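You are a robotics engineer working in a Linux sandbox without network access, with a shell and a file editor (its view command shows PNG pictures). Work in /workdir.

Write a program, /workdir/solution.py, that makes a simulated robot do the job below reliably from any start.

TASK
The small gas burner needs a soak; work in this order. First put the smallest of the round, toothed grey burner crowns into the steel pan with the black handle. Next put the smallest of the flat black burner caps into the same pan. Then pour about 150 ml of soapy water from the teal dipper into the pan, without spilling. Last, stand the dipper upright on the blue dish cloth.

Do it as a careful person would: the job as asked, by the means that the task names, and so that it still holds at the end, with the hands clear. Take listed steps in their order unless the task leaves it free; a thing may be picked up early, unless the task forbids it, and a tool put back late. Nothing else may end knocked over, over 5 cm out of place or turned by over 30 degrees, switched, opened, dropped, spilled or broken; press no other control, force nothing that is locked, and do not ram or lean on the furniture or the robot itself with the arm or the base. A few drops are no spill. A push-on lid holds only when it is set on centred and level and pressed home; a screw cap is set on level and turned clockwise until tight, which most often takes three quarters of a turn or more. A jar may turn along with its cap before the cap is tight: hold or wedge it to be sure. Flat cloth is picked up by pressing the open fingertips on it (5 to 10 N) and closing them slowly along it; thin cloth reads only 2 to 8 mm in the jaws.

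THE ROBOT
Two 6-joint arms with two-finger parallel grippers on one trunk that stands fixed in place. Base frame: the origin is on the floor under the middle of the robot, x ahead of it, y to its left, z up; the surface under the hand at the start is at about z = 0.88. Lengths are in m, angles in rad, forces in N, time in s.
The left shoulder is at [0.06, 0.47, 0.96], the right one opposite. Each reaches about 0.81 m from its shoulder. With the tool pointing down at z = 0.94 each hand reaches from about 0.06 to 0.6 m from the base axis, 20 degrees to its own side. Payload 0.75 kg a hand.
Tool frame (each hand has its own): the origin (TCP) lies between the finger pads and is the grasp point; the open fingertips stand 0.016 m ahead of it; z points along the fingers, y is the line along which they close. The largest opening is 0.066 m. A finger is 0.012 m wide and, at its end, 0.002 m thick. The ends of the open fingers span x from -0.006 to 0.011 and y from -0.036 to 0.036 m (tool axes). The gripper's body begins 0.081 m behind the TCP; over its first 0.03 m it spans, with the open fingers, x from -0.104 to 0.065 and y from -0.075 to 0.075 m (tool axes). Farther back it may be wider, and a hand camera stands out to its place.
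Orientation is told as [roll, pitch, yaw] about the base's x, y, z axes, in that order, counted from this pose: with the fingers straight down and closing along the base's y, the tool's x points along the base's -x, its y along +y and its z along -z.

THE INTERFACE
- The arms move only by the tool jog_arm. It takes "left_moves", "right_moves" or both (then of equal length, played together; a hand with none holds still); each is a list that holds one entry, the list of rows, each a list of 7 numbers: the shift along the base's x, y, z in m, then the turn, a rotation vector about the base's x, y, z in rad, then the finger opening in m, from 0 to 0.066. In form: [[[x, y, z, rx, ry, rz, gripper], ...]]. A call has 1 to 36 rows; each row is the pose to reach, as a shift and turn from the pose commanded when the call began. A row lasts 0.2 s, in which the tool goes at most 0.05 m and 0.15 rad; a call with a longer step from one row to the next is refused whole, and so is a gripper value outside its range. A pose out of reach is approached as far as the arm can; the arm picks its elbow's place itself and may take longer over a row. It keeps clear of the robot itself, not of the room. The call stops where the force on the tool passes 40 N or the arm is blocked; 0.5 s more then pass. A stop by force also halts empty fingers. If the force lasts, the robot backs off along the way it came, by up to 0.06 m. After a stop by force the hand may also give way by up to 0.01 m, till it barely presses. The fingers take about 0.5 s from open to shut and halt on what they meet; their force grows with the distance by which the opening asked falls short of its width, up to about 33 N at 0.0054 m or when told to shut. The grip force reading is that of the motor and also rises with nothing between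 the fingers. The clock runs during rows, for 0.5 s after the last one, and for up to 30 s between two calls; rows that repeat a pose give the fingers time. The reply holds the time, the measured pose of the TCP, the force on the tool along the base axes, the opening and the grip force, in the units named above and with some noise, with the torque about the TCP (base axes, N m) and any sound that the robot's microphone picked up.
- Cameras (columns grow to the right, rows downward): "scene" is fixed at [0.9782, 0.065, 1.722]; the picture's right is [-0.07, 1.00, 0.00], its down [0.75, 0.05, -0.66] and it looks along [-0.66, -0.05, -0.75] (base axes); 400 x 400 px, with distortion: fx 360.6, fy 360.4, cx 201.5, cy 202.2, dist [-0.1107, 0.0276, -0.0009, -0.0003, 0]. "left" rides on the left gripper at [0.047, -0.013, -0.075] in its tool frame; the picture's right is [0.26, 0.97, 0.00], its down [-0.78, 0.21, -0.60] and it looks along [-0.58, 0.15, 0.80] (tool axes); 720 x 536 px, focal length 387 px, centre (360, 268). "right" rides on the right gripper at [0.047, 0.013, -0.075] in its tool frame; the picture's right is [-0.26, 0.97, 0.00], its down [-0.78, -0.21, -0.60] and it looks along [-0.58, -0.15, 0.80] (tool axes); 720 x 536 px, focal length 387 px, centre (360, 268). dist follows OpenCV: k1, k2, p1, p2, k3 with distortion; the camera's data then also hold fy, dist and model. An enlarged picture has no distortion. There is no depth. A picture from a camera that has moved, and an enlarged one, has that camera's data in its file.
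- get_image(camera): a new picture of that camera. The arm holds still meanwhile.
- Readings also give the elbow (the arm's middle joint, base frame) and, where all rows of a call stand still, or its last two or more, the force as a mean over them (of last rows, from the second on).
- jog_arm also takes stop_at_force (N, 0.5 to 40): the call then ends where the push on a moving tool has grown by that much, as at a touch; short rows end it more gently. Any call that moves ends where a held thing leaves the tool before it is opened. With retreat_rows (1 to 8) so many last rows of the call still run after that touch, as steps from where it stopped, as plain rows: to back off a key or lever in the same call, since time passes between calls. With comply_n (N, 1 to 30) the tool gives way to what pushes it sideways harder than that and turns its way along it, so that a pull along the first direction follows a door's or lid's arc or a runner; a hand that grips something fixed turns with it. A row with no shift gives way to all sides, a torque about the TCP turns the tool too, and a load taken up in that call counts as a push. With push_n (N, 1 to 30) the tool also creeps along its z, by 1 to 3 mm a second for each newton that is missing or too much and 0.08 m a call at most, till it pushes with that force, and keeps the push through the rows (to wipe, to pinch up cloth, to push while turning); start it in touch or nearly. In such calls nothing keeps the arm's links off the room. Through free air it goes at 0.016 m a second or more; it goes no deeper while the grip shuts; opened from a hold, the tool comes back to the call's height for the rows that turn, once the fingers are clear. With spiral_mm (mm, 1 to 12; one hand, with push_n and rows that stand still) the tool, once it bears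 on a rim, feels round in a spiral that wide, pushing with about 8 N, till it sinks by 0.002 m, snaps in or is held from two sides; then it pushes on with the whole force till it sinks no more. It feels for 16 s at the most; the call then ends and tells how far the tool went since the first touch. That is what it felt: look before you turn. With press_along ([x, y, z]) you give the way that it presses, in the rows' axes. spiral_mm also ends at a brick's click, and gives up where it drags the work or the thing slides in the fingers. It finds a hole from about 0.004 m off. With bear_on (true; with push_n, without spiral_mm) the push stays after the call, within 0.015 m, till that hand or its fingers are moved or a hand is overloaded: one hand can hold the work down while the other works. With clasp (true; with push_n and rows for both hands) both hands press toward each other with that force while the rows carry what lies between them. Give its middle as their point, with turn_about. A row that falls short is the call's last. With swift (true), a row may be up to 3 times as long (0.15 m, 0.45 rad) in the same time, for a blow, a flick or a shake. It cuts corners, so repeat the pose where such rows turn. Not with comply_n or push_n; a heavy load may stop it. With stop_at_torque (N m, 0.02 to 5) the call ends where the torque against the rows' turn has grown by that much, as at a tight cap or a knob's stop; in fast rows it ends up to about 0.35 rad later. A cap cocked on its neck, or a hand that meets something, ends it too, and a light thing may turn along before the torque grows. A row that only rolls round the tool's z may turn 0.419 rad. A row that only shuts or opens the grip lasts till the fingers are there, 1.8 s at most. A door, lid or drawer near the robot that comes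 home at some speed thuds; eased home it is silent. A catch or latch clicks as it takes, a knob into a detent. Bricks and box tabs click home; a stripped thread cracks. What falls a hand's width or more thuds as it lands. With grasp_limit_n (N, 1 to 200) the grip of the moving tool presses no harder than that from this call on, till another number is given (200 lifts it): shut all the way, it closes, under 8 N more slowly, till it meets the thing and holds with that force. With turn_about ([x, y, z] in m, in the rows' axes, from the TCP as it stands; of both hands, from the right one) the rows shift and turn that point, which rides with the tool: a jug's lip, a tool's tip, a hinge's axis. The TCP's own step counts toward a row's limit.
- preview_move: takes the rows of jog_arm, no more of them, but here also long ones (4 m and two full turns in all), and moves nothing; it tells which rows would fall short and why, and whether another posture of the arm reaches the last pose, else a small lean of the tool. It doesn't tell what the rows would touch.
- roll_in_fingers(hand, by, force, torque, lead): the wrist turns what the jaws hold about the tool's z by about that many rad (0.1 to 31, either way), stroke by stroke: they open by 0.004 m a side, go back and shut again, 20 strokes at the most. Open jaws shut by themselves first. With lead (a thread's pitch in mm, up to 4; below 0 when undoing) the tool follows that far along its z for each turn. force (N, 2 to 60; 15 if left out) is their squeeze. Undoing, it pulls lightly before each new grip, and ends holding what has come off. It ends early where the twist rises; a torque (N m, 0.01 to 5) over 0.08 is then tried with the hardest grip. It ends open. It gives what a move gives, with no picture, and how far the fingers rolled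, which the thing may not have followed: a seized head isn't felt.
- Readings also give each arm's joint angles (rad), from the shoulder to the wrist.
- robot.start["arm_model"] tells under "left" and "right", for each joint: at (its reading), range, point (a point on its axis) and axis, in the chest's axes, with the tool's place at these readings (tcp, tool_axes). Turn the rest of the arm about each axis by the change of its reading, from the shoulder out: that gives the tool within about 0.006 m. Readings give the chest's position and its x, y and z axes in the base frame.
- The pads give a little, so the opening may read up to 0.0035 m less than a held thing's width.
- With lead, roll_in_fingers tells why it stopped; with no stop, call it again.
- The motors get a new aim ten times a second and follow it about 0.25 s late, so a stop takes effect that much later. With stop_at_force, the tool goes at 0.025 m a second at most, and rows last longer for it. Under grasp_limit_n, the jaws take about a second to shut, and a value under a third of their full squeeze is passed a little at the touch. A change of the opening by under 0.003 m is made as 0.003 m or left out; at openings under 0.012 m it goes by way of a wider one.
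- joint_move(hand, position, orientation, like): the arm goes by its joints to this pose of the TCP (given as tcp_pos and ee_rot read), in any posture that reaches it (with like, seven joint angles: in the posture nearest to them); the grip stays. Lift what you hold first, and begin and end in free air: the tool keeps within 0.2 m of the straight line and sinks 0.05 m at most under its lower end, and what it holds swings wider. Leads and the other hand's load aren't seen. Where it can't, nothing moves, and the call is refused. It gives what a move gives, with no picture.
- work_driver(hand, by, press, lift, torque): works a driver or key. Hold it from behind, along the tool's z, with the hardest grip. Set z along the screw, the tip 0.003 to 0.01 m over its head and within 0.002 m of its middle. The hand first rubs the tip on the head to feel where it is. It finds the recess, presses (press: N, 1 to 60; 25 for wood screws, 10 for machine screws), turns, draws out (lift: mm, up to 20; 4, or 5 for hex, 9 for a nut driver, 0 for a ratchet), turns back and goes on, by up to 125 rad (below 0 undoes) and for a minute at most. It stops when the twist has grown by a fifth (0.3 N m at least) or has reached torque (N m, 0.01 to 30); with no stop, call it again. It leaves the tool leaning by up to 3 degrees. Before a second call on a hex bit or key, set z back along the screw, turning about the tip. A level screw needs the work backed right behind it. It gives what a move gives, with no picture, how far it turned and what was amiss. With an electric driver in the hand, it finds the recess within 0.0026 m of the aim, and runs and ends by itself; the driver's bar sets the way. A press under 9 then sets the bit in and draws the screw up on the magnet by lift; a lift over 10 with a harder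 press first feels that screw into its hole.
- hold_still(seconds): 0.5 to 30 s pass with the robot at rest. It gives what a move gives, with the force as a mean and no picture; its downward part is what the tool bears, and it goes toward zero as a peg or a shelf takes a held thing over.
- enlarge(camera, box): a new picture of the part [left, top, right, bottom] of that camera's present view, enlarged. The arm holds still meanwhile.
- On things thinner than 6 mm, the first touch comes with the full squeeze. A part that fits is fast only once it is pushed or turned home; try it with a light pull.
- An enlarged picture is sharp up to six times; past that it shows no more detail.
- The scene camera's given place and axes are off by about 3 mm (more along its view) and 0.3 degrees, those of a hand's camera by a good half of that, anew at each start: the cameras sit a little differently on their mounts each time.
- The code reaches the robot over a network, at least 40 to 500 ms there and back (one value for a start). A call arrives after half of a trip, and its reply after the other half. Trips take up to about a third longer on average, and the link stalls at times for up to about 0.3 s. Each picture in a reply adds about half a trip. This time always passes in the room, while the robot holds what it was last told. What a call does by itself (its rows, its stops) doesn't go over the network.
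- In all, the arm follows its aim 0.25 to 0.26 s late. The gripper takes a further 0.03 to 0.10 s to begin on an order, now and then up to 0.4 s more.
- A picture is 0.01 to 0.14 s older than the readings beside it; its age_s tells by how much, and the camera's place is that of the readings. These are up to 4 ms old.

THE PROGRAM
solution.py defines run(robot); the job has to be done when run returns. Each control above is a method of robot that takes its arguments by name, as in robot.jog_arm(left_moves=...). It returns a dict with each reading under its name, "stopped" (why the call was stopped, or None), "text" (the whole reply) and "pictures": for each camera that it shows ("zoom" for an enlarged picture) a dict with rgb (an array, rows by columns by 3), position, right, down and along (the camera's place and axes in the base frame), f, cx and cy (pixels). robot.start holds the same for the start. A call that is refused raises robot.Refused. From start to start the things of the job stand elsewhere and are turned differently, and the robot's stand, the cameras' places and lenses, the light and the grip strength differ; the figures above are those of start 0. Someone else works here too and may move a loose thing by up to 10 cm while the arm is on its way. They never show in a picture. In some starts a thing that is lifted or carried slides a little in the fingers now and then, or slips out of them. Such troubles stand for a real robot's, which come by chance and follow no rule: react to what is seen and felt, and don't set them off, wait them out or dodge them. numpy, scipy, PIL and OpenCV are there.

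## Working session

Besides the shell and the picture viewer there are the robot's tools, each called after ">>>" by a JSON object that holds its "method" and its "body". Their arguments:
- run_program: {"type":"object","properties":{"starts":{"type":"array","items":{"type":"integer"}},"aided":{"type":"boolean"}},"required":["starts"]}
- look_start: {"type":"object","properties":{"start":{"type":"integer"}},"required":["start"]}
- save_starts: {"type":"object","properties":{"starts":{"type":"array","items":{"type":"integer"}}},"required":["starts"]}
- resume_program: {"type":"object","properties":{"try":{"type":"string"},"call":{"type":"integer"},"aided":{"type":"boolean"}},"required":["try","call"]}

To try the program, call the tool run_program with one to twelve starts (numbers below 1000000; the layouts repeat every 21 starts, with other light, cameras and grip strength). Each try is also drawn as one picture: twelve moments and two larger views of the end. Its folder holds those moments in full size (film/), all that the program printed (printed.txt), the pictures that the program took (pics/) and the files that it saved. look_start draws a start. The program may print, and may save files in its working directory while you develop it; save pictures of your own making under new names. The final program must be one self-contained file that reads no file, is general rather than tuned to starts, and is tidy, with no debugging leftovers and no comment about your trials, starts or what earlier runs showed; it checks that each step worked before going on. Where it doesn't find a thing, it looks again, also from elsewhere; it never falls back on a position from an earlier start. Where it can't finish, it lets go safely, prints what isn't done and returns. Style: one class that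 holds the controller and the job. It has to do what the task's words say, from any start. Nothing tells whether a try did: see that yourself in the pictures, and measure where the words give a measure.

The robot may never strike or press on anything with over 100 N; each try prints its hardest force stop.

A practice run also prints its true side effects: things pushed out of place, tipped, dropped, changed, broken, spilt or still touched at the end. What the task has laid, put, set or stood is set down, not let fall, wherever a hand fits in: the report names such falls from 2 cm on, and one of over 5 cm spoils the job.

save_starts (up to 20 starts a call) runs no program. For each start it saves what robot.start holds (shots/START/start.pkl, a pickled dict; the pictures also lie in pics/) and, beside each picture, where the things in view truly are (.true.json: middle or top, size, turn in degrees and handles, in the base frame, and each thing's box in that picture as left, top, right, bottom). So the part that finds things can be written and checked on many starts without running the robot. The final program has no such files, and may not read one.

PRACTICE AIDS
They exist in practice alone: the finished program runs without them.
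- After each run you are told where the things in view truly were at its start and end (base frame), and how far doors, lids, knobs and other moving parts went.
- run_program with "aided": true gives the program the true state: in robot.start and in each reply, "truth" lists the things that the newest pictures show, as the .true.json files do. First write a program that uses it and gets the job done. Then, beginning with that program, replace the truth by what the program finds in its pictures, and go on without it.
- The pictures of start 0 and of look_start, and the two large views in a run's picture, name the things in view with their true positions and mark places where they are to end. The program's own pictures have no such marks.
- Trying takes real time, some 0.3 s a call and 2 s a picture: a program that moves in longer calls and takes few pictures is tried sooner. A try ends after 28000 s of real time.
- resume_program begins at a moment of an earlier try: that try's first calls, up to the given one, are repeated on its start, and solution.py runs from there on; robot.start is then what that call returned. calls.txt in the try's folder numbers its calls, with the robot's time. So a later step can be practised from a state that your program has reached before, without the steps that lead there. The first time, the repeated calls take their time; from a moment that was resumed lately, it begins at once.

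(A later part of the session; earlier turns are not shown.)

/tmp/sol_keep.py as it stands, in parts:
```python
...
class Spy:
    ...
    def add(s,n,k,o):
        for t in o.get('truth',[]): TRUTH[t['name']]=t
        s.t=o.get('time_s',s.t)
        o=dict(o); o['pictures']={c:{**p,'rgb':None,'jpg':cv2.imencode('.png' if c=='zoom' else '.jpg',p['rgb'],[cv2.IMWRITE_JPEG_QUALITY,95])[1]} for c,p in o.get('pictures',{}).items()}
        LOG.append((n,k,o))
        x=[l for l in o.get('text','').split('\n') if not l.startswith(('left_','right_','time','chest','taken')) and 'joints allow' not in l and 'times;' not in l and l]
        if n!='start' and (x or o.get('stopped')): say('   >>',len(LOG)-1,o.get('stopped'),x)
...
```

```bash
cd /workdir; sed -n 420,900p solution.py
```

```text
def water_line(view, frame):
    """Height of the water over the dipper's foot at points round its wall; not numbers where it is hidden."""
    angles = np.radians(np.arange(-60, 241, 2.0))
    heights = np.arange(0.076, 0.025, -0.00025)
    wall = apply(frame, heading(angles)[:, None] * (0.0545 + 0.19 * heights)[:, None] + UP * heights[:, None])
    colours = sample(cv2.GaussianBlur(view.rgb.astype(np.float32), (0, 0), 0.8), project(view, wall))
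    teal = colours[..., 0] < 0.55 * colours[..., 1]
    dry = np.clip(np.argmin(teal, axis=1), 0, len(heights) - 1)
    rows = np.arange(len(angles))
    toward = origin(view.frame) - origin(frame)
    facing = heading(angles) @ frame[:3, :3].T @ toward / norm(toward[:2]) < -0.35
    below = colours[rows, np.minimum(dry + 20, len(heights) - 1)].mean(1)
    good = facing & (dry > 4) & (below > 0.45 * np.median(below[facing]))
    return np.where(good, (wall[rows, dry, 2] - origin(frame)[2]) / frame[2, 2], np.nan)


class Soak:
    """The controller of both arms and the job."""

    def __init__(self, robot):
        self.robot = robot
        self.left, self.right = self.describe('left'), self.describe('right')
        self.note(robot.start)
        self.scene = view_of(robot.start['pictures']['scene'])
        self.scene_shift = np.zeros(3)
        self.places, self.marks, self.decoys, self.cloth = {}, {}, [], None
        self.hold, self.poor_azimuths = None, []
        self.held_back, self.full, self.poured, self.tipped = HELD_BACK, None, 0.0, 0.0
        self.take_over(self.left)
        self.take_over(self.right)

    # -------------------------------------------------------------- arms

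    def describe(self, name):
        start = self.robot.start
        model, chest = start['arm_model'][name], np.array(start['chest position'])
        home, limits, points, axes = (np.delete(model[key], 2, 0) for key in ('at', 'range', 'point', 'axis'))
        limits = limits + [STOP_ROOM, -STOP_ROOM]
        limits[2, 0] = max(limits[2, 0], STRAIGHTEST_ELBOW)
        tool = pose(model['tcp'] + chest, Rotation.from_matrix(np.transpose(model['tool_axes'])).as_matrix())
        rotation = Rotation.from_euler('xyz', start[name + '_ee_rot']).as_matrix() @ TOOL_DOWN
        mount = inv(pose(start[name + '_tcp_pos'], rotation)) @ view_of(start['pictures'][name]).frame
        return Record(name=name, home=home, limits=limits.T, points=points + chest,
                      axes=axes / norm(axes, axis=1)[:, None], tool=tool, mount=mount,
                      offsets=np.zeros(6), shift=np.zeros(3), mount_shift=np.zeros(3), sights=[],
                      asked=None, sag=np.zeros(6), slack=np.zeros(6),
                      opening=OPEN, holding=None, taken=None, first_gap=None)

    def take_over(self, arm):
        """Aims the arm at its own readings, so that it is known what pose the rows of a call count from."""
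        start, arm.asked = self.robot.start, arm.angles
        with suppress(self.robot.Refused):
            self.note(self.robot.joint_move(hand=arm.name, position=start[arm.name + '_tcp_pos'],
                                            orientation=start[arm.name + '_ee_rot']))
        (arm.sag,), (play,) = give(arm, arm.angles[None])
        arm.slack = np.clip(arm.asked + arm.sag - arm.angles, -play, play)

    def note(self, reply):
        for arm in (self.left, self.right):
            arm.angles = np.delete(reply[arm.name + '_joint angles'], 2)
            arm.gap = reply[arm.name + '_finger_gap']
        return reply

    def tool(self, arm):
        return true_tool(arm, arm.angles)[0]

    def jog(self, arm, path):
        """One call through rows of joint angles, with the joints' sag and play made up for.
        False if the arm was stopped."""
        before, lag, (sags, plays) = arm.angles, arm.asked - arm.angles, give(arm, path)
        side, anchor, aims = np.clip(arm.slack / plays[0], -1, 1), arm.angles, [arm.asked]
        for angles, sag, play in zip(path, sags, plays):
            moved = np.abs(angles - anchor) > 0.002
            side = np.where(moved, np.sign(angles - anchor), side)
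            anchor = np.where(moved, angles, anchor)
            aim = angles + lag + (side * play - arm.slack) - (sag - arm.sag)
            aims.append(np.clip(aim, arm.limits[0] + 0.01, arm.limits[1] - 0.01))
        frames = chain(arm, np.array(aims + aims[-1:] * 2))[0]
        spins = turn_vector(frames[1:, :3, :3] @ frames[0, :3, :3].T)
        rows = np.c_[origin(frames[1:]) - origin(frames[0]), spins, np.full(len(spins), arm.opening)]
        reply = self.note(self.robot.jog_arm(**{arm.name + '_moves': [rows.tolist()]}))
        stopped = reply['stopped'] or 'out of reach' in reply['text']
        arm.asked = arm.angles if stopped else aims[-1]
        (sag,), (play,) = give(arm, arm.angles[None])
        stuck = np.clip(arm.slack + (arm.asked - arm.angles - lag) + (sag - arm.sag), -play, play)
        arm.slack = np.where((np.abs(arm.angles - before) > 0.002) & (not stopped), side * play, stuck)
        arm.sag = sag
        self.check_load(arm)
        return not stopped

    @staticmethod
    def check_load(arm):
        if arm.holding and arm.gap < 0.004:
            kind, arm.holding = arm.holding, None
            raise RuntimeError(f'the {kind.name} slipped out of the hand')

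    def glide(self, arm, path, speed):
        """Goes along a path of joint angles, easing in and out. False if the arm was stopped."""
        path = np.clip(np.vstack([arm.angles, path]), arm.limits[0] + 0.02, arm.limits[1] - 0.02)
        frames = chain(arm, path)[0]
        shifts = norm(np.diff(origin(frames), axis=0), axis=1)
        spins = norm(turn_vector(frames[1:, :3, :3] @ frames[:-1, :3, :3].transpose(0, 2, 1)), axis=1)
        way = np.r_[0, np.cumsum(np.maximum(shifts / 0.018, spins / 0.06) / speed + 1e-9)]
        calls = int(way[-1] // 32) + 1
        share = np.linspace(0, 1, int(way[-1] / calls) + 3)[1:]
        stops = (np.arange(calls)[:, None] + share ** 2 * (3 - 2 * share)) * way[-1] / calls
        return all(self.jog(arm, np.stack([np.interp(row, way, joint) for joint in path.T], -1)) for row in stops)

    def follow(self, arm, path, speed=1.0):
        """Goes to the end of a path. A stretched arm's own friction can stop it; it then goes on more slowly."""
        if margin(arm, path[-1]) < -0.15 or np.isnan(path).any():
            raise RuntimeError(f'the {arm.name} arm does not reach there')
        for slower in (1, 2, 3):
            if self.glide(arm, path, speed / slower):
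                return
            if arm.angles[2] > BENT_ELBOW:
                break
            path = path[np.argmin(norm(path - arm.angles, axis=1)):]
        raise RuntimeError(f'the {arm.name} arm was stopped')

    def move(self, arm, frame, speed=1.0, within=None):
        """Goes straight to the frame, and once or twice more if it comes to rest over `within` off it."""
        for _ in range(3):
            self.follow(arm, continuous(arm.angles[5], solve(arm, between(self.tool(arm), frame, 12))), speed)
            miss = inv(frame) @ self.tool(arm)
            if within is None or max(norm(origin(miss)), 0.1 * norm(turn_vector(miss[:3, :3]))) < within:
                return

    def lift(self, arm, shifts, speed, within=None):
        """Shifts the hand by the first of the shifts that the arm makes with ease."""
        lifted = pose(shifts) @ self.tool(arm)
        self.move(arm, lifted[np.argmax(np.minimum(margin(arm, solve(arm, lifted)), 0.08))], speed, within)

    def travel(self, arm, frame):
        """Goes to the frame by way of a height that clears everything on the table."""
        stops = [arm.angles]
        for end in (self.tool(arm), frame):
            lifts = np.linspace(max(0, TRAVEL_HEIGHT - end[2, 3]), 0, 8)
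            angles = solve(arm, pose(lifts[:, None] * UP) @ end)
            stops += list(angles[margin(arm, angles) > 0.05][:1])
        stops.append(solve(arm, frame)[0])
        self.follow(arm, np.vstack([np.linspace(a, b, 12) for a, b in zip(stops, stops[1:])]))

    @staticmethod
    def before(arm, frame, back):
        """The tool's frame `back` before the given one, pitched and twisted no more than the joints need."""
        changes = block(0, np.arange(10) * -0.05, np.arange(-5, 6) * 0.05)
        frames = frame @ pose(rotation=turn(changes @ HANDLE_ROTATION)) @ pose(-UP * back)
        score = 20 * np.minimum(margin(arm, solve(arm, frames)), 0.05) - norm(changes, axis=1)
        return frames[np.argmax(score)]

    def withdraw(self, arm):
        """Draws a hand that is down among the things back along its fingers."""
        if self.tool(arm)[2, 3] < 0.97 and arm.holding is not DIPPER:
            self.move(arm, self.before(arm, self.tool(arm), 0.1), 0.5)

    def grip(self, arm, opening):
        arm.opening, arm.holding = float(np.clip(opening, 0, OPEN)), None
        self.note(self.robot.jog_arm(**{arm.name + '_moves': [[[0, 0, 0, 0, 0, 0, arm.opening]] * 5]}))

    def grasp(self, arm, kind, place):
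        """Shuts the fingers on the thing that stands at the place."""
        self.grip(arm, 0)
        if abs(arm.gap - kind.gap) > 0.009:
            self.grip(arm, OPEN)
            raise RuntimeError(f'the fingers missed the {kind.name}')
        arm.holding, arm.taken, arm.first_gap = kind, place, arm.gap
        self.hold = inv(self.tool(arm)) @ place
        del self.places[kind.name]

    def wait(self, seconds):
        self.note(self.robot.hold_still(seconds=seconds))

    def park(self, arm):
        """Takes the hand out of the scene camera's way."""
        rest = pose([0.26, arm.points[1][1], 1.13], TOOL_DOWN)
        if arm.holding is DIPPER:
            self.carry(standing((0.4, 0.22), 2.4, CARRY_HEIGHT))
        elif norm(origin(self.tool(arm)) - origin(rest)) > 0.04:
            self.travel(arm, rest)

    def clearance(self, points, ignore=(), in_pan=False):
        """How far each cloud of points stays from the things on the table."""
        gaps = [np.ones(points.shape[:-1])]
        for name, frame in self.places.items():
            kind, local = KINDS[name], apply(inv(frame), points)
            if name in ignore:
                continue
            radius = norm(local[..., :2], axis=-1)
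            beside = kind.inside - radius if in_pan and kind is PAN else radius - kind.radius - 0.004
            above = local[..., 2] - kind.top
            inside = np.minimum(np.maximum(beside, above), 0)
            gaps.append(np.hypot(np.maximum(beside, 0), np.maximum(above, 0)) + inside)
            if kind.handle is not None:
                root, end = kind.handle
                along = np.clip((local[..., :1] - root[0]) / (end[0] - root[0]), 0, 1)
                gaps.append(norm(local - root - along * (end - root), axis=-1) - 0.012)
        return np.min(gaps, axis=(0, -1))

    # -------------------------------------------------------------- seeing

    def scene_view(self, picture):
        view = view_of(picture)
        view.frame = pose(self.scene_shift) @ view.frame
        for arm in (self.left, self.right):
            for part in hand_parts(arm.gap):
                cover(view, apply(self.tool(arm), part), 3)
        return view

    def overview(self):
        return self.scene_view(self.robot.get_image(camera='scene')['pictures']['scene'])

    def zoom(self, point, half):
        """An enlarged picture from the scene camera of what lies within `half` of the point."""
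        size = self.scene.rgb.shape[0]
        width = int(np.clip(2 * half / pixel_size(self.scene, point), size / 6, size))
        corner = np.clip(project(self.scene, point) - width / 2, 0, size - width).astype(int).tolist()
        reply = self.robot.enlarge(camera='scene', box=corner + [corner[0] + width, corner[1] + width])
        return self.scene_view(reply['pictures']['zoom'])

    def camera(self, arm):
        return self.tool(arm) @ pose(arm.mount_shift) @ arm.mount

    def hand_view(self, arm):
        view = view_of(self.robot.get_image(camera=arm.name)['pictures'][arm.name])
        view.frame = self.camera(arm)
        for side in (-1, 1):
            cover(view, apply(self.tool(arm), finger(arm.gap, side)), 12)
        return view

    def spot(self, view, kind, near, half, spread, height=TABLE):
        """The frame of the thing of this kind that the picture shows best within `half` of `near`, or None."""
        known, best, best_share = self.places.get(kind.name), None, kind.share * (1 if height == TABLE else 0.8)
        lowered = Record(**{**vars(view), 'frame': pose(UP * (TABLE - height)) @ view.frame})
        guesses = []
        for place in candidates(lowered, kind, near, half)[:4]:
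            direction, clear = (0.0, 1.0) if kind.handle is None else handle_direction(view, kind, place)
            if clear > 0.4:
                guesses.append((onto_teeth(lowered, kind, place) if kind is CROWN else place, direction))
            elif known is not None and apart(known, pose(place)) < 0.025:
                guesses.append((place, yaw_of(known)))
        if known is not None and apart(known, pose(near)) < 0.01:
            guesses.append((origin(known), yaw_of(known)))
        for place, direction in guesses:
            frame, share = fit(view, kind, standing(place, direction, height), spread, 0.005)
            if kind.handle is None and (is_toothed(view, kind, frame) != kind.toothed
                                        or height == TABLE and not stands_free(view, frame)):
                continue
            if kind is PAN and (known is None or apart(known, frame) > 0.12) and not is_steel(view, frame):
                continue
            if share > best_share:
                best, best_share = frame, share + 0.02
        return best

    def look_for(self, kind, near, half):
        """Looks with the scene camera; what it finds also serves the hands as a landmark."""
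        size = 0.03 if kind.handle is None else 0.16
        view = self.zoom(np.r_[near[:2], TABLE + kind.top / 2], max(half, 0.03) + size)
        if self.left.holding:
            cover(view, apply(self.dipper(), DIPPER_BOWL), 3)
        frame = self.spot(view, kind, near, half, (0.01, 0.01, 1e-6, 1e-6, 1e-6, 0.05))
        if frame is not None:
            mark = self.marks.get(kind.name)
            if mark is None or norm(mark.place - origin(frame)) > 0.004:
                self.marks[kind.name] = Record(place=origin(frame), error=0.004 if kind is CROWN else 0.002)
            self.places[kind.name] = frame
        return frame is not None

    def has_left(self, kind, place, within):
        """Whether the thing was last seen over `within` off the place; for the dipper, a turn counts too."""
        now = self.places[kind.name]
        return apart(place, now) > within or kind is DIPPER and abs(wrap(yaw_of(now) - yaw_of(place))) > 0.15

    def check_place(self, kind, within):
        """Breaks off if the scene camera shows that the thing has been moved."""
        place = self.places[kind.name]
        if self.look_for(kind, origin(place), 0.12) and self.has_left(kind, place, within):
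            raise RuntimeError(f'the {kind.name} is not where it was')
        self.places[kind.name] = place

    def find(self, kind):
        """Finds a thing wherever it stands: at its last place, in the whole scene, and else with a hand."""
        known = self.places.get(kind.name)
        if known is not None and self.look_for(kind, origin(known), 0.02):
            return
        self.park(self.left)
        self.park(self.right)
        everywhere = np.array([0.5, 0, TABLE]), 0.6
        for middle, half in (everywhere if known is None else (origin(known), 0.2), everywhere):
            places = candidates(self.overview(), kind, middle, half)
            places = [place for place in places if 0.17 < place[0] < 0.75 and not self.ruled_out(place, kind)]
            if any(self.look_for(kind, place, kind.radius) for place in places[:8]):
                return
        arm = self.left if kind is DIPPER else self.right
        likeliest = origin(self.places.get(kind.name, self.places.get('pan', pose(middle))))
        if any(self.sight(arm, kind, place, 0.15) for place in self.sweep(arm, likeliest)):
            return
        if kind.handle is None:
            self.places.pop(kind.name, None)
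        raise RuntimeError(f'the {kind.name} is nowhere to be seen')

    def in_pan(self, place, kind):
        return kind is not PAN and 'pan' in self.places and norm((place - origin(self.places['pan']))[:2]) < PAN.radius

    def ruled_out(self, place, kind):
        return self.in_pan(place, kind) or kind is PAN and any(apart(pose(place), seen) < 0.1 for seen in self.decoys)

    def sweep(self, arm, likeliest):
        """Points the hand's camera at one part of the table after the other, the likeliest first."""
        bearings = np.sign(-arm.points[1][1]) * np.array([0.1, 0.5, 0.9, 1.2])
        places = origin(standing(arm.points[1])) + np.vstack([reach * heading(bearings) for reach in (0.3, 0.48)])
        for place in sorted([origin(standing(likeliest)), *places], key=lambda place: norm(place - likeliest)):
            if self.peer(arm, place, 0.22):
                yield place

    def peer(self, arm, point, distance, twist=0.0, lean=0.2):
        """Brings the hand where its camera sees the point between the fingertips. False if it cannot."""
        outward = bearing(arm.points[1], point)
        leans = lean + np.arange(0, 0.7, 0.1)
        rotations = turn(UP * outward) @ turn(leans[:, None] * [0, -1, 0]) @ turn(UP * twist) @ TOOL_DOWN
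        frames = pose(point - rotations @ [0.03 - 0.4 * distance, 0, distance], rotations)
        good = margin(arm, solve(arm, frames)) > 0.1
        if good.any():
            self.travel(arm, frames[np.argmax(good)])
        return good.any()

    def sight(self, arm, kind, near=None, half=0.12):
        """Looks for a thing with the hand's camera, and learns from it how the arm's readings err."""
        sure = len(arm.sights) >= 3
        tilt = 0.02 if sure or kind is CROWN else 0.07
        spread = (0.01, 0.01, 0.004 if sure else 0.015, tilt, tilt, 0.05)
        view = self.hand_view(arm)
        frame = self.spot(view, kind, origin(self.places[kind.name]) if near is None else near, half, spread)
        if frame is None or self.in_pan(origin(frame), kind):
            return False
        mark = self.marks.get(kind.name)
        if mark is None or norm((mark.place - origin(frame))[:2]) > (0.012 if sure else 0.06):
            mark = self.marks[kind.name] = Record(place=origin(standing(origin(frame))), error=0.03)
        seen = inv(view.frame) @ frame
        arm.sights.append(Record(angles=arm.angles, seen=seen, mark=mark, kind=kind))
        self.calibrate(arm)
        frame = self.camera(arm) @ seen
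        self.places[kind.name] = standing(origin(frame), yaw_of(frame), (frame[2, 3] + TABLE) / 2)
        return True

    @staticmethod
    def calibrate(arm):
        """Fits the offsets of the arm's joints, foot and camera to all that its camera has seen."""
        marks = list({id(sight.mark): sight.mark for sight in arm.sights}.values())
        which = [[id(mark) for mark in marks].index(id(sight.mark)) for sight in arm.sights]
        angles, seen = (np.array([getattr(sight, key) for sight in arm.sights]) for key in ('angles', 'seen'))
        middles = np.array([pose(UP * sight.kind.height) for sight in arm.sights])
        errors = 0.001 + 0.004 * norm(origin(seen), axis=1)[:, None]
        tilt_errors = np.array([[sight.kind.tilt_error] for sight in arm.sights])
        spread = np.r_[0.015, 0.015, 0.015, 0.05, 0.05, 0.02, 0.01, 0.01, 0.004, [0.0015] * 3]

        def cost(x):
            arm.offsets, arm.shift, arm.mount_shift = np.split(x[:12] * spread, [6, 9])
            places = np.array([mark.place + np.r_[shift * mark.error, 0]
                               for mark, shift in zip(marks, x[12:].reshape(-1, 2))])
            found = true_tool(arm, angles) @ pose(arm.mount_shift) @ arm.mount @ seen @ middles
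            misses = (origin(found) - origin(middles) - places[which]) / errors
            return np.r_[x, misses.ravel(), (found[:, :2, 2] / tilt_errors).ravel()]

        cost(least_squares(cost, np.zeros(12 + 2 * len(marks)), loss='soft_l1', f_scale=1.5).x)

    def learn_arm(self, arm, kind, distance):
        """Looks at a thing from three sides, so that the arm's error is known before the hand goes near."""
        for twist, lean, more in ((0.0, 0.2, 0.05), (1.1, 0.4, 0.0), (-1.1, 0.1, 0.02)):
            if self.peer(arm, origin(self.places[kind.name]) + UP * kind.height, distance + more, twist, lean):
                self.sight(arm, kind)

    def range_scene(self):
        """Corrects the scene camera's distance by the size at which it shows the standing dipper."""
        if not self.look_for(DIPPER, origin(self.places['dipper']), 0.02):
            return
        place = self.places['dipper']
        view = self.zoom(origin(place) + UP * 0.05, 0.115)
        frame, share = fit(view, DIPPER, place, (0.02, 0.02, 0.02, 1e-6, 1e-6, 0.02), 0.003)
        if share > 0.6:
            self.scene_shift = self.scene_shift + origin(place) - origin(frame)
            self.marks.clear()

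    def see_cloth(self, view):
        """Corrects the middle of the blue cloth as far as the picture calls for. Returns the share of it that shows."""
        step = 0.004
        cover(view, apply(self.dipper() if self.left.holding else self.places['dipper'], DIPPER_BOWL), 2)
        cover(view, apply(self.places['pan'], rings((PAN.radius, 0), (PAN.radius, PAN.top))), 2)
        cells = level_grid((0.55, 0), TABLE, 0.55, step)
        colours, free = sample(view.rgb, project(view, cells)), sample(view.free, project(view, cells))
        shade = colours.mean(2) * free
        white = np.median(colours[shade > np.percentile(shade[shade > 0], 60)], axis=0)
        red, green, blue = np.moveaxis(colours / white, 2, 0)
        bluish = (red < 0.72 * blue) & (red > 0.45 * blue) & (green < 0.93 * blue) & (blue > 0.3)
        votes = np.float32(free * np.where(bluish, 1, -0.3 * (red > 0.5)))
        around, yaws = level_grid((0, 0), 0, 0.148, step), np.arange(16) * np.pi / 32
        squares = [np.float32(np.abs(around @ turn(UP * yaw)).max(-1) < CLOTH_SIDE / 2) for yaw in yaws]
        score = np.max([cv2.filter2D(votes, -1, square / square.sum()) for square in squares], axis=0)
        best = np.argmax(score if self.cloth is None else score - 0.8 * norm(cells - self.cloth, axis=-1))
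        if score.flat[best] > 0.15:
            self.cloth = cells.reshape(-1, 3)[best]
        return score.flat[best]

    def find_cloth(self):
        """Finds the cloth, with the left hand's camera if the scene camera shows too little of it."""
        arm = self.left
        self.park(arm)
        if self.see_cloth(self.overview()) < CLOTH_SHOWING:
            self.learn_arm(arm, DIPPER, 0.17)
            for _ in self.sweep(arm, origin(self.places['dipper']) if self.cloth is None else self.cloth):
                if self.see_cloth(self.hand_view(arm)) > CLOTH_SHOWING:
                    break
            self.park(arm)
        if self.cloth is None:
            raise RuntimeError('the cloth is nowhere to be seen')

    # -------------------------------------------------------------- crown and cap

    def plan_pinch(self, kind):
        """The tool's frame for taking a part from the table, with level fingertips clear of its neighbours."""
        arm, place = self.right, origin(self.places[kind.name])
        yaws, pitches, _ = block(np.arange(-12, 12) * np.pi / 12, np.arange(-5, 6) * 0.125, 0).T
        rotations = turn(yaws[:, None] * UP) @ turn(pitches[:, None] * [0, 1, 0]) @ TOOL_DOWN
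        lowest = np.sign(-rotations[:, 2, 0].round(3))
        tips = np.c_[0.002 + 0.004 * lowest, 0 * lowest, 0 * lowest + 0.016]
        frames = pose(place + UP * kind.tips, rotations) @ pose(-tips)
        angles = solve(arm, frames)
        reach = np.minimum(margin(arm, angles), margin(arm, solve(arm, pose(UP * 0.11) @ frames)))
        room = self.clearance(apply(frames, HAND), ignore=[kind.name])
        score = 30 * np.minimum(room, 0.03) + 3 * np.minimum(reach, 0.2) - np.abs(np.abs(pitches) - PINCH_PITCH)
        score -= 0.05 * np.abs(np.nan_to_num(angles[:, 5])) + 0.5 * (pitches < 0)
        best = np.argmax(np.where(reach > 0.03, score, -np.inf))
        if reach[best] <= 0.03 or room[best] < -0.003:
            raise RuntimeError(f'the hand cannot get at the {kind.name}')
        return inv(pose(place)) @ frames[best]

    def close_in(self, arm, kind, aim, backs):
        """Goes down to a thing step by step, seeing after each step that it is still there."""
        self.travel(arm, aim(self.places[kind.name], backs[0]))
        for back in backs:
            place = self.places[kind.name]
            self.move(arm, aim(place, back), 0.5, 0.003)
            seen = self.sight(arm, kind) or self.look_for(kind, origin(place), 0.02)
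            if not seen or self.has_left(kind, place, 0.015):
                raise RuntimeError(f'the {kind.name} is not where it was')

    def pick(self, kind):
        """Takes the part and lifts it just off the table."""
        arm = self.right
        self.grip(arm, OPEN)
        self.find(PAN)
        self.find(kind)
        if self.peer(arm, origin(self.places[kind.name]), 0.18):
            self.sight(arm, kind)
        pinch = self.plan_pinch(kind)

        def aim(place, back=0.0):
            return pose(origin(place) + UP * back) @ pinch

        self.close_in(arm, kind, aim, (0.11, 0.06, kind.top + 0.012 - kind.tips))
        place = self.places[kind.name]
        self.move(arm, aim(place, kind.top + 0.008 - kind.tips), 0.3, 0.0012)
        with suppress(RuntimeError):
            self.move(arm, aim(place), 0.3)
            if self.tool(arm)[2, 3] - aim(place)[2, 3] > kind.shortfall:
                self.move(arm, aim(place), 0.3)
        self.grasp(arm, kind, standing(origin(self.tool(arm) @ inv(pinch))))
        pan = self.places['pan']
        away = max(0, 0.145 - apart(pan, place)) * heading(bearing(origin(pan), origin(place)))
        self.lift(arm, UP * SKIM_HEIGHT + np.array([[1], [0.5], [0]]) * away, 0.6)

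    def load(self):
        """Points of the right hand's fingers and of the part in them, in the tool's frame."""
        kind = self.right.holding
        part = rings((kind.radius, kind.rim), (0.01, 0), count=24)
        return np.vstack([fingers(self.right.gap + LETTING_GO), apply(self.hold, part)])

    def room_for_load(self, frames):
        """How far the right hand and its part stay from the things, whether they are outside the pan or in it."""
```

```bash
cd /workdir; sed -n 900,1370p solution.py
```

```text
        """How far the right hand and its part stay from the things, whether they are outside the pan or in it."""
        points = apply(frames, self.load())
        return np.minimum(np.maximum(self.clearance(points), self.clearance(points, in_pan=True)),
                          self.clearance(apply(frames, PALM)))

    def low_way(self, goal):
        """Joint angles that turn the hand and take it to the goal, with its part no higher than the things
        in the way demand, for a part that slips should not fall far. Also returns how many of them stay low."""
        arm, end = self.right, solve(self.right, goal)[0]
        if np.isnan(end).any():
            raise RuntimeError('the right arm does not reach there')
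        stops = [arm.angles, np.r_[arm.angles[:5], end[5]], end]
        frames = true_tool(arm, np.vstack([np.linspace(a, b, 25) for a, b in zip(stops, stops[1:])]))
        frames[:, 2, 3] += TABLE - apply(frames, self.load())[..., 2].min(1)
        heights = np.arange(SKIM_HEIGHT, 0.14, 0.005)[:, None]
        tight = self.room_for_load(pose(heights * UP)[:, None] @ frames) < 0.017
        heights = maximum_filter1d(np.maximum(tight * (heights + 0.005), SKIM_HEIGHT).max(0), 5)
        path = np.vstack([solve(arm, pose(heights[:, None] * UP) @ frames), end])
        reached = margin(arm, path) > -0.02
        return continuous(arm.angles[5], path[reached]), np.argmax(np.r_[heights, 1][reached] > SKIM_HEIGHT + 0.012)

    def plan_setting(self):
        """The tool's frame for letting a part go low in the pan. The crown goes in the middle and the cap is leant
        on it, so that the water gets under both. The hand leans, so that its widening fingers pass the rim."""
        arm, pan = self.right, origin(self.places['pan']) * [1, 1, 0]
        outward = bearing(arm.points[1], pan)
        spins, leans, _ = block(outward + np.arange(-11, 12) * np.pi / 12, np.arange(10) * 0.075, 0).T
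        rotations = turn((spins[:, None] + np.pi) * UP) @ turn(leans[:, None] * [0, 1, 0]) @ TOOL_DOWN
        turned = pose(-rotations @ origin(self.hold) * [1, 1, 0], rotations)
        turned[:, 2, 3] = TABLE + PAN.floor - apply(turned, self.load())[..., 2].min(1)
        offsets, heights, _ = block(np.arange(9) * 0.004, (0.003, 0.008, 0.014, 0.021), 0).T
        spots = offsets[:, None, None] * heading(spins) + heights[:, None, None] * UP
        frames = (pose(pan + spots) @ turned).reshape(-1, 4, 4)
        parts = frames @ self.hold
        stretch = norm(apply(frames @ inv(arm.tool), arm.points[4:5])[:, 0] - arm.points[1], axis=1)
        score = 3 * np.minimum(self.room_for_load(frames), 0.002) - np.maximum(stretch - EASY_REACH, 0)
        score += 0.03 * parts[:, 2, 2] - parts[:, 2, 3] - 0.1 * stretch
        if 'crown' in self.places:
            score -= 2 * np.abs(norm((origin(parts) - origin(self.places['crown']))[:, :2], axis=1) - LEANING)
        else:
            score -= 0.4 * norm((origin(parts) - pan)[:, :2], axis=1)
        for batch in np.array_split(frames[np.argsort(-score)], 40):
            reach = np.minimum(margin(arm, solve(arm, batch)), margin(arm, solve(arm, self.over_pan(batch))))
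            if reach.max() > 0.08:
                return batch[np.argmax(reach > 0.08)]
        raise RuntimeError('the hand cannot get into the pan')

    def over_pan(self, setting):
        return pose(UP * 0.1 + 0.03 * heading(bearing(origin(self.places['pan']), self.right.points[1]))) @ setting

    def set_in_pan(self, kind):
        """Carries the part up to the pan, over its rim and down into it, and lets it go there."""
        arm, setting = self.right, self.plan_setting()
        to_middle = (origin(self.places['pan']) - origin(setting @ self.hold)) * [1, 1, 0]
        path, low = self.low_way(pose(0.7 * to_middle + UP * 0.02) @ setting)
        self.follow(arm, path[:max(low, 1)], 1.4)
        if kind is CAP and arm.gap < arm.first_gap - 0.00035:
            raise RuntimeError('the cap has slid to its rounded edge')
        self.check_place(PAN, 0.006)
        self.follow(arm, path[low:])
        self.move(arm, pose(UP * 0.015) @ setting, 0.5, 0.002)
        self.move(arm, setting, 0.3, 0.003)
        if self.tool(arm)[2, 3] - setting[2, 3] > 0.018:
            raise RuntimeError(f'the {kind.name} does not get down into the pan')
        self.places[kind.name] = standing(origin(self.tool(arm) @ self.hold), height=TABLE + PAN.floor)
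        self.grip(arm, arm.gap + LETTING_GO)
        self.move(arm, self.over_pan(setting), 0.4)

    def put_back(self):
        """Sets the part in the right hand down where it was taken from."""
        arm, place = self.right, self.right.taken @ inv(self.hold)
        self.follow(arm, self.low_way(pose(UP * SKIM_HEIGHT) @ place)[0])
        self.move(arm, pose(UP * 0.002) @ place, 0.3)
        self.places[arm.holding.name] = arm.taken
        self.grip(arm, OPEN)

    def look_into_pan(self, twist=0.0):
        """Brings the right hand's camera over the pan. False if it does not show the pan there."""
        return self.peer(self.right, origin(self.places['pan']), 0.2, twist, 0.15) and self.sight(self.right, PAN)

    def lies_in_pan(self, kind):
        """Looks into the pan for the part, from another side if need be."""
        arm, expected = self.right, self.places.pop(kind.name, None)
        self.grip(arm, OPEN)
        for twist in (0.0, 1.2, -1.2):
            if self.look_into_pan(twist):
                view, pan, spread = self.hand_view(arm), self.places['pan'], (0.01, 0.01, 0.008, 0.15, 0.15, 0.05)
                look_through(view, apply(pan, rings((PAN.inside - 0.002, PAN.top))))
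                frame = self.spot(view, kind, origin(pan), 0.045, spread, TABLE + PAN.floor)
                if frame is not None and self.in_pan(origin(frame), kind):
                    seen = standing(origin(frame), height=TABLE + PAN.floor)
                    self.places[kind.name] = seen if expected is None or apart(expected, seen) > 0.008 else expected
                    return True
        return False

    def put_in_pan(self, kind):
        if self.right.holding is not kind:
            if kind.name not in self.places and self.lies_in_pan(kind):
                return
            self.pick(kind)
        self.set_in_pan(kind)
        if not self.lies_in_pan(kind):
            raise RuntimeError(f'the {kind.name} is not to be seen in the pan')

    # -------------------------------------------------------------- the dipper

    def ease(self, places):
        """How readily the hand takes and lifts the dipper at each of the places; below zero it cannot."""
        arm, grips = self.left, places @ HANDLE_GRIP
        reach = np.minimum(margin(arm, solve(arm, grips)), margin(arm, solve(arm, pose(UP * SKIM_HEIGHT) @ grips)))
        hand = apply(grips, HAND)
        room, depth = self.clearance(hand, ignore=['dipper', 'crown', 'cap']), np.maximum(places[:, 0, 3], BARE_DEPTH)
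        return np.minimum(reach - 0.03, 10 * np.minimum(room - 0.005, depth + 0.03 - hand[..., 0].max(-1)))

    def plan_swing(self):
        """A grip on the handle from above, and the least turn and shift on the table that make the dipper easy
        to take. The latter are given as changes of its frame."""
        arm, place, share = self.left, self.places['dipper'], np.linspace(0, 1, 12)[:, None]
        inward = heading(bearing(origin(place), arm.points[1]) - yaw_of(place))
        spins, pulls, _ = block(np.arange(-8, 9) * 0.3, (0, 0.03, 0.06), 0).T
        ways = np.array([pose(share * pull * inward, turn(share * spin * UP)) for spin, pull in zip(spins, pulls)])
        body = apply(place @ ways, DIPPER_BODY)
        score = 10 * np.minimum(self.ease(place @ ways[:, -1]), 0.2) - 0.3 * np.abs(spins) - 5 * pulls
        score += 100 * np.minimum(self.clearance(body, ignore=['dipper', 'crown', 'cap']).min(1), 0.012)
        score -= 100 * np.maximum(body[..., 0].max((1, 2)) - max(body[0, 0, :, 0].max(), BARE_DEPTH), 0)
        score -= 100 * np.maximum(TABLE_EDGE + 0.05 - origin(place @ ways[:, -1])[:, 0], 0)
        way = ways[np.argmax(score)]
        flips, leans, _ = block((0, np.pi), np.arange(-4, 5) * 0.1, 0).T
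        grips = pose(SWING_GRIP, turn(leans[:, None] * [0, 1, 0]) @ turn(flips[:, None] * UP) @ TOOL_DOWN)
        frames = np.concatenate([[pose(UP * 0.06) @ place], place @ way]) @ grips[:, None]
        angles = solve(arm, frames).reshape(len(grips), -1, 6)
        reach = margin(arm, continuous(angles[:, :1, 5], angles)).min(1)
        best = np.argmax(np.minimum(reach, 0.25) - 0.2 * np.abs(leans))
        if reach[best] < 0:
            raise RuntimeError('the hand cannot get at the dipper')
        return grips[best], way

    def swing_dipper(self):
        """Turns a dipper whose handle points an awkward way, without lifting it."""
        arm, (grip, way) = self.left, self.plan_swing()
        self.close_in(arm, DIPPER, lambda place, back: pose(UP * back) @ place @ grip, (0.06, 0.035))
        place = self.places['dipper']
        self.move(arm, place @ grip, 0.4, 0.002)
        self.grip(arm, 0)
        try:
            if abs(arm.gap - DIPPER.gap) < 0.009:
                self.follow(arm, continuous(arm.angles[5], solve(arm, pose(UP * 0.001) @ place @ way @ grip)), 0.3)
        finally:
            self.grip(arm, OPEN)
        self.places['dipper'] = place @ way[-1]
        self.lift(arm, UP * np.array([[0.06], [0.04]]), 0.5)
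        self.find(DIPPER)

    def take_dipper(self):
        """Takes the dipper by its handle and lifts it just off the table."""
        arm = self.left

        def aim(place, back):
            return self.before(arm, place @ HANDLE_GRIP, back)

        self.park(self.right)
        self.grip(arm, OPEN)
        self.find(PAN)
        self.find(DIPPER)
        if len(arm.sights) < 3:
            self.learn_arm(arm, DIPPER, 0.17)
        if self.ease(self.places['dipper'][None])[0] < 0:
            self.swing_dipper()
        self.close_in(arm, DIPPER, aim, (0.13, 0.085))
        place = self.places['dipper']
        for back in (0.045, 0.0):
            self.move(arm, aim(place, back), 0.4, 0.002)
            self.check_place(DIPPER, 0.012)
        self.grasp(arm, DIPPER, self.places['dipper'])
        self.watch_dipper()
        inward = heading(bearing(origin(self.tool(arm)), arm.points[1]))
        self.lift(arm, UP * 0.028 + np.arange(4)[:, None] * 0.015 * inward, 0.15, 0.006)
        self.hold = self.hold @ pose(GRIPPED, turn([0, -0.06, 0])) @ pose(-GRIPPED)
        self.watch_dipper()

    def dipper(self):
        return self.tool(self.left) @ self.hold

    def watch_dipper(self):
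        """Sees how the dipper hangs in the hand. Returns the picture, or None if it does not show that."""
        expected = self.dipper()
        view = self.zoom(apply(expected, np.array([[0.02, 0, 0.055]]))[0], 0.115)
        for slip in sorted(block(0, np.arange(-1, 5) * -0.1, (-0.08, 0, 0.08)), key=norm):
            guess = expected @ pose(BEARING, turn(slip)) @ pose(-BEARING)
            frame, share = fit(view, DIPPER, guess, (0.004, 0.004, 0.004, 0.06, 0.06, 0.04), 0.008, GRIPPED)
            if share > 0.28:
                self.hold = inv(self.tool(self.left)) @ frame
                return view
        return None

    def dipper_load(self):
        """Points of the dipper and of the hand that holds it, in the dipper's frame."""
        return np.vstack([DIPPER_BODY, apply(inv(self.hold), HAND[::3])])

    def room_for(self, frames):
        """The left arm's joint angles with the dipper at the frames, and how far it then stays from the pan."""
        angles = solve(self.left, frames @ inv(self.hold)).reshape(*frames.shape[:-2], 6)
        return angles, self.clearance(apply(frames, self.dipper_load()), ignore=['crown', 'cap'])

    def bring(self, frames, speed):
        """Takes the dipper through the frames, and rights it if the fingers tell that it has slid meanwhile."""
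        arm, gap = self.left, self.left.gap
        self.follow(arm, continuous(arm.angles[5], solve(arm, frames @ inv(self.hold))), speed)
        if abs(arm.gap - gap) > 0.0015:
            self.steady(frames[-1])

    def steady(self, frame, within=0.003):
        """Brings the dipper itself to a frame near by, however it now hangs in the hand."""
        self.watch_dipper()
        self.move(self.left, frame @ inv(self.hold), 0.3, within)

    def raised(self, frames, first, last):
        """Lifts ways of the dipper off the table, from the first height to the last one, and between them no higher
        than the things in the way demand, for a dipper that slips should not fall far."""
        points, heights = apply(frames, self.dipper_load()), np.full(frames.shape[:2], TABLE + SKIM_HEIGHT)
        for height in np.arange(TABLE + SKIM_HEIGHT, CARRY_HEIGHT, 0.008):
            tight = self.clearance(points + UP * height, ignore=['crown', 'cap']) < 0.012
            heights[tight] = height + 0.008
        depths = points[..., 0].max(-1)
        heights[(depths > BARE_DEPTH) & (depths > depths[:, :1] + 0.003)] = CARRY_HEIGHT
        heights = maximum_filter1d(heights, 3)
        heights = np.c_[np.full(len(heights), first), heights, np.full(len(heights), last)]
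        heights = np.minimum(np.maximum.accumulate(heights, 1), np.maximum.accumulate(heights[:, ::-1], 1)[:, ::-1])
        return pose(heights[:, 1:, None] * UP) @ np.concatenate([frames, frames[:, -1:]], 1)

    def plan_carry(self, goal):
        """The level dipper's frames on a short, low way to the goal that the wrist can follow, or None."""
        arm, now = self.left, self.dipper()
        start, share = np.r_[origin(now)[:2], 0, yaw_of(now)], np.linspace(0, 1, 15)[1:, None]
        ways, spin = [], wrap(yaw_of(goal) - yaw_of(now))
        for spin in (spin, spin - 2 * np.pi * np.sign(spin)):
            end = np.r_[origin(goal)[:2], 0, start[3] + spin]
            for x, gone, turned in block((-0.1, -0.05, 0, 0.05), (0, 0.25, 0.5), (0, 0.25, 0.5, 0.75, 1)):
                stops = [start, start + (end - start) * [gone, gone, 0, turned] + [x, 0, 0, 0], end]
                ways.append(np.vstack([start] + [a + share * (b - a) for a, b in zip(stops, stops[1:])]))
        ways = np.array(ways)
        frames = pose(ways[..., :3], turn(ways[..., 3].reshape(-1, 1) * UP).reshape(*ways.shape[:2], 3, 3))
        frames = self.raised(frames, now[2, 3], goal[2, 3])
        angles, room = self.room_for(frames)
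        reach, bend = margin(arm, continuous(arm.angles[5], angles)), np.nan_to_num(angles[..., 2])
        score = 10 * np.minimum(reach, 0.12) + 60 * np.minimum(room, 0.012) + np.minimum(bend, 1)
        score += 10 * np.minimum(frames[..., 0, 3], TABLE_EDGE + 0.06)
        steps = norm(np.diff(apply(frames, DIPPER_BODY[::16]), axis=1), axis=-1).max(-1)
        effort = (steps * (1 + 30 * (frames[:, 1:, 2, 3] - TABLE - SKIM_HEIGHT))).sum(1)
        best = np.argmax(score.min(1) + score.mean(1) - effort)
        return frames[best] if reach[best].min() > -0.02 and room[best].min() > 0 else None

    def carry(self, goal):
        """Carries the dipper to the goal in legs, seeing between them that the hold and the way are still good."""
        self.check_hold()
        frames = self.plan_carry(goal)
        if frames is None:
            self.rest_dipper()
            raise RuntimeError('there is no way to carry the dipper')
        heights = frames[:, 2, 3]
        low, risen = np.argmax(heights > heights[0] + 0.01), np.argmax(heights > heights.max() - 0.01) + 1
        for leg in np.split(frames, [low // 2, low, risen, (risen + len(frames)) // 2]):
            if len(leg) and norm(leg[-1] - self.dipper()) > 0.01:
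                self.check_place(PAN, 0.012)
                self.bring(leg, 0.6)
                self.watch_dipper()
                self.check_hold()
                if apply(self.dipper(), DIPPER_BOWL)[:, 2].min() < leg[-1, 2, 3] - 0.008:
                    self.steady(leg[-1])

    def check_hold(self):
        """Sets the dipper down, to be taken anew, if it is near the table and has slid far toward the fingertips."""
        if self.left.gap > self.left.first_gap + 0.003 and self.dipper()[2, 3] < TABLE + 0.04 and self.rest_dipper():
            raise RuntimeError('the dipper slid in the hand')

    def rest_dipper(self):
        """Sets the dipper down right where it is. False if there is no room for it on the table."""
        place = standing(origin(self.dipper()), yaw_of(self.dipper()))
        room = self.room_for(place[None])[1][0] > 0.003 and TABLE_EDGE + 0.03 < place[0, 3] < BARE_DEPTH
        if room:
            self.set_down(place)
        return room

    def pouring(self, azimuth, tilts):
        """The dipper's frames with its foot just over the pan, tilted to its spout."""
        tilts = np.atleast_1d(tilts)
        heights = TABLE + PAN.top + np.interp(tilts, (0, DRY_TILT), (0.02, 0.012))
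        feet = origin(self.places['pan']) * [1, 1, 0] - FOOT_BEHIND * heading(azimuth) + heights[:, None] * UP
        return pose(feet, turn(UP * (azimuth + np.pi / 2)) @ turn(tilts[:, None] * [1, 0, 0])) @ pose(-DIPPER_FOOT)

    def plan_pour(self):
        """The direction to pour in: free of the pan's handle, easy on the arm and open to the scene camera."""
        azimuths = np.radians(np.arange(-40, 111, 10))
        angles, room = self.room_for(np.array([self.pouring(azimuth, np.arange(7) * 0.11) for azimuth in azimuths]))
        camera = bearing(origin(self.places['pan']), origin(self.scene.frame))
        score = 10 * np.minimum(margin(self.left, angles), 0.2) + 200 * np.minimum(room, 0.008)
        score = (score + 3 * np.minimum(np.nan_to_num(angles[..., 2]), 1.35)).min(1)
        score += 1.5 * np.minimum(np.abs(wrap(azimuths + np.pi / 2 - camera)), 1.0) - 0.1 * np.abs(azimuths - 0.4)
        for poor in self.poor_azimuths:
            score -= np.abs(azimuths - poor) < 0.3
        return azimuths[np.argmax(score)]

    def hover(self, azimuth):
        """Holds the dipper level over the pan, and sees that the pan is still there."""
        level = self.pouring(azimuth, 0)[0]
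        if apart(self.dipper(), level) > 0.02:
            self.carry(level)
        self.steady(level)
        self.check_place(PAN, 0.006)

    def gauge(self, azimuth):
        """Millilitres in the level dipper, read from the water's edge on its far wall."""
        for _ in range(3):
            self.wait(2.0)
            view = self.watch_dipper()
            if view is not None:
                line = water_line(view, self.dipper())
                if np.isfinite(line).sum() >= 12:
                    return water_below(0, UP * np.nanpercentile(line, 30))
        self.poor_azimuths.append(azimuth)
        raise RuntimeError('the water in the dipper is not to be seen')

    def tilt_for(self, kept):
        """The tilt at which so many millilitres stay in the dipper."""
        tilts = np.linspace(1.3, 0.05, 126)
        return np.interp(kept - self.held_back, [water_below(tilt, DIPPER_LIP) for tilt in tilts], tilts)

    def tip(self, azimuth, dry, tilt):
        """Tips the dipper to the tilt, slowly from where it is still `dry`, lets it run off and rights it."""
        self.bring(self.pouring(azimuth, np.linspace(0, dry, 8)), 0.5)
        self.steady(self.pouring(azimuth, dry)[0])
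        self.check_place(PAN, 0.006)
        self.bring(self.pouring(azimuth, np.linspace(dry, tilt, 8)), 0.1)
        self.wait(6.0)
        self.watch_dipper()
        self.tipped = max(self.tipped, np.arcsin(self.dipper()[2, 1]))
        self.bring(self.pouring(azimuth, np.linspace(tilt, dry, 8)), 0.5)
        self.wait(2.0)
        self.bring(self.pouring(azimuth, np.linspace(dry, 0, 8)), 0.5)

    def pour(self):
        """Pours a little less than is wanted, measures what has left the dipper and makes up the rest."""
        if not self.left.holding:
            self.take_dipper()
        else:
            self.find(PAN)
        azimuth = self.plan_pour()
        for _ in range(5):
            self.hover(azimuth)
            water = self.gauge(azimuth)
            self.full = self.full or water
            self.poured = self.full - water
            if self.poured > WANTED_ML - 14:
                return
            if self.tipped:
                self.held_back = np.clip(water - water_below(self.tipped, DIPPER_LIP), HELD_BACK - 50, HELD_BACK + 50)
            tilt = self.tilt_for(self.full - WANTED_ML + 3)
            self.tip(azimuth, max(self.tilt_for(water) - 0.08, DRY_TILT), tilt)
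        self.poor_azimuths.append(azimuth)
        raise RuntimeError('the water does not run as it should')

    def plan_standing(self):
        """The dipper's frame on the cloth, near its middle, where the arm reaches it well and clear of the pan."""
        x, y, yaws = block((-0.03, 0), (-0.03, -0.015, 0, 0.015, 0.03), np.radians(np.arange(120, 241, 10))).T
        frames = pose(self.cloth + np.c_[x, y, 0 * x], turn(yaws[:, None] * UP))
        angles, room = self.room_for(frames[:, None] @ pose(np.array([0, 0.05, 0.12])[:, None] * UP))
        score = 2 * np.minimum(margin(self.left, angles), 0.6).min(1) + 100 * np.minimum(room, 0.025).min(1)
        return frames[np.argmax(score - 0.3 * np.abs(yaws - 2.6) - 20 * np.hypot(x, y))]

    def set_down(self, goal):
        """Lowers the dipper from just over the goal till it stands, and lets it go."""
        arm = self.left

        def lower(height, speed, within=None):
            self.move(arm, self.before(arm, pose(UP * height) @ goal @ inv(self.hold), 0), speed, within)
            self.watch_dipper()

        self.watch_dipper()
        for height in (0.02, 0.006):
            lower(height, 0.3, 0.004)
        for _ in range(2):
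            with suppress(RuntimeError):
                lower(-0.001, 0.12)
            if self.dipper()[2, 3] < TABLE + 0.005:
                break
        self.places['dipper'] = standing(origin(self.dipper()), yaw_of(self.dipper()))
        self.grip(arm, OPEN)
        self.withdraw(arm)

    def stands_on_cloth(self):
        self.park(self.left)
        self.find(DIPPER)
        self.see_cloth(self.overview())
        return np.abs(self.cloth - origin(self.places['dipper'])).max() < 0.045

    def stand_dipper(self):
        if not self.left.holding:
            if self.stands_on_cloth():
                return
            self.take_dipper()
        self.see_cloth(self.overview())
        cloth, goal = self.cloth, self.plan_standing()
        self.carry(pose(UP * 0.05) @ goal)
        self.see_cloth(self.overview())
        if norm(self.cloth - cloth) > 0.025:
            raise RuntimeError('the cloth is not where it was')
        self.set_down(goal)
        if not self.stands_on_cloth():
            raise RuntimeError('the dipper does not stand on the cloth')

    # -------------------------------------------------------------- the job

    def survey(self):
        """Finds the things of the job and learns how the right arm's readings err."""
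        self.find(DIPPER)
        self.range_scene()
        for kind in (DIPPER, PAN, CAP, CROWN):
            self.find(kind)
        self.find_cloth()
        self.learn_arm(self.right, CAP, 0.15)
        if not any(self.look_into_pan(twist) for twist in (0.0, 1.2)):
            self.decoys.append(self.places.pop('pan'))
            raise RuntimeError('what looked like the pan is something else')

    def draw_back(self):
        """Frees the right hand and takes both hands out of the way."""
        if self.right.holding:
            self.put_back()
        for arm in (self.right, self.left):
            self.withdraw(arm)
            self.park(arm)

    def persist(self, step):
        """Does a step. Where it goes wrong, the hands draw back and it begins anew from what is then seen."""
        for tries_left in reversed(range(TRIES)):
            try:
                return step()
            except (RuntimeError, self.robot.Refused) as trouble:
                if not tries_left:
                    raise
                print(f'Trying again: {trouble}.')
            with suppress(RuntimeError, self.robot.Refused):
                self.draw_back()

    def let_go(self):
        """Puts what the hands hold back where it was taken from, and takes them clear."""
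        if self.left.holding:
            self.carry(pose(UP * 0.04) @ self.left.taken)
            self.set_down(self.left.taken)
        self.draw_back()

    def run(self):
        steps = [('find the things', self.survey),
                 ('put the crown into the pan', lambda: self.put_in_pan(CROWN)),
                 ('put the cap into the pan', lambda: self.put_in_pan(CAP)),
                 ('pour the water', self.pour),
                 ('stand the dipper on the cloth', self.stand_dipper)]
        try:
            while steps:
                self.persist(steps[0][1])
                del steps[0]
            print(f'Done; about {self.poured:.0f} ml were poured.')
        except (RuntimeError, self.robot.Refused) as trouble:
            with suppress(RuntimeError, self.robot.Refused):
                self.persist(self.let_go)
            left_over = ', '.join(name for name, _ in steps)
            print(f'Gave up, as {trouble}; {self.poured:.0f} ml were poured. Not done: {left_over}.')


def run(robot):
    Soak(robot).run()
```

```bash
cd /workdir; python - <<'E'
import ast,re,collections
src=open('solution.py').read()
t=ast.parse(src)
names=set()
for n in ast.walk(t):
    if isinstance(n,(ast.FunctionDef,ast.ClassDef)): names.add(n.name)
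for n in t.body:
    if isinstance(n,ast.Assign):
        for x in n.targets:
            if isinstance(x,ast.Name): names.add(x.id)
    if isinstance(n,(ast.Import,ast.ImportFrom)):
        for a in n.names: names.add(a.asname or a.name)
for n in sorted(names):
    if len(re.findall(r'\b'+n+r'\b',src))<2: print('unused',n)
# keyword fields of Records
for n in ast.walk(t):
    if isinstance(n,ast.Call) and getattr(n.func,'id','')=='Record':
        for k in n.keywords:
            if k.arg and not re.search(r'\.'+k.arg+r'\b',src): print('field',k.arg)
E
```

```text
unused __init__
field seen
```

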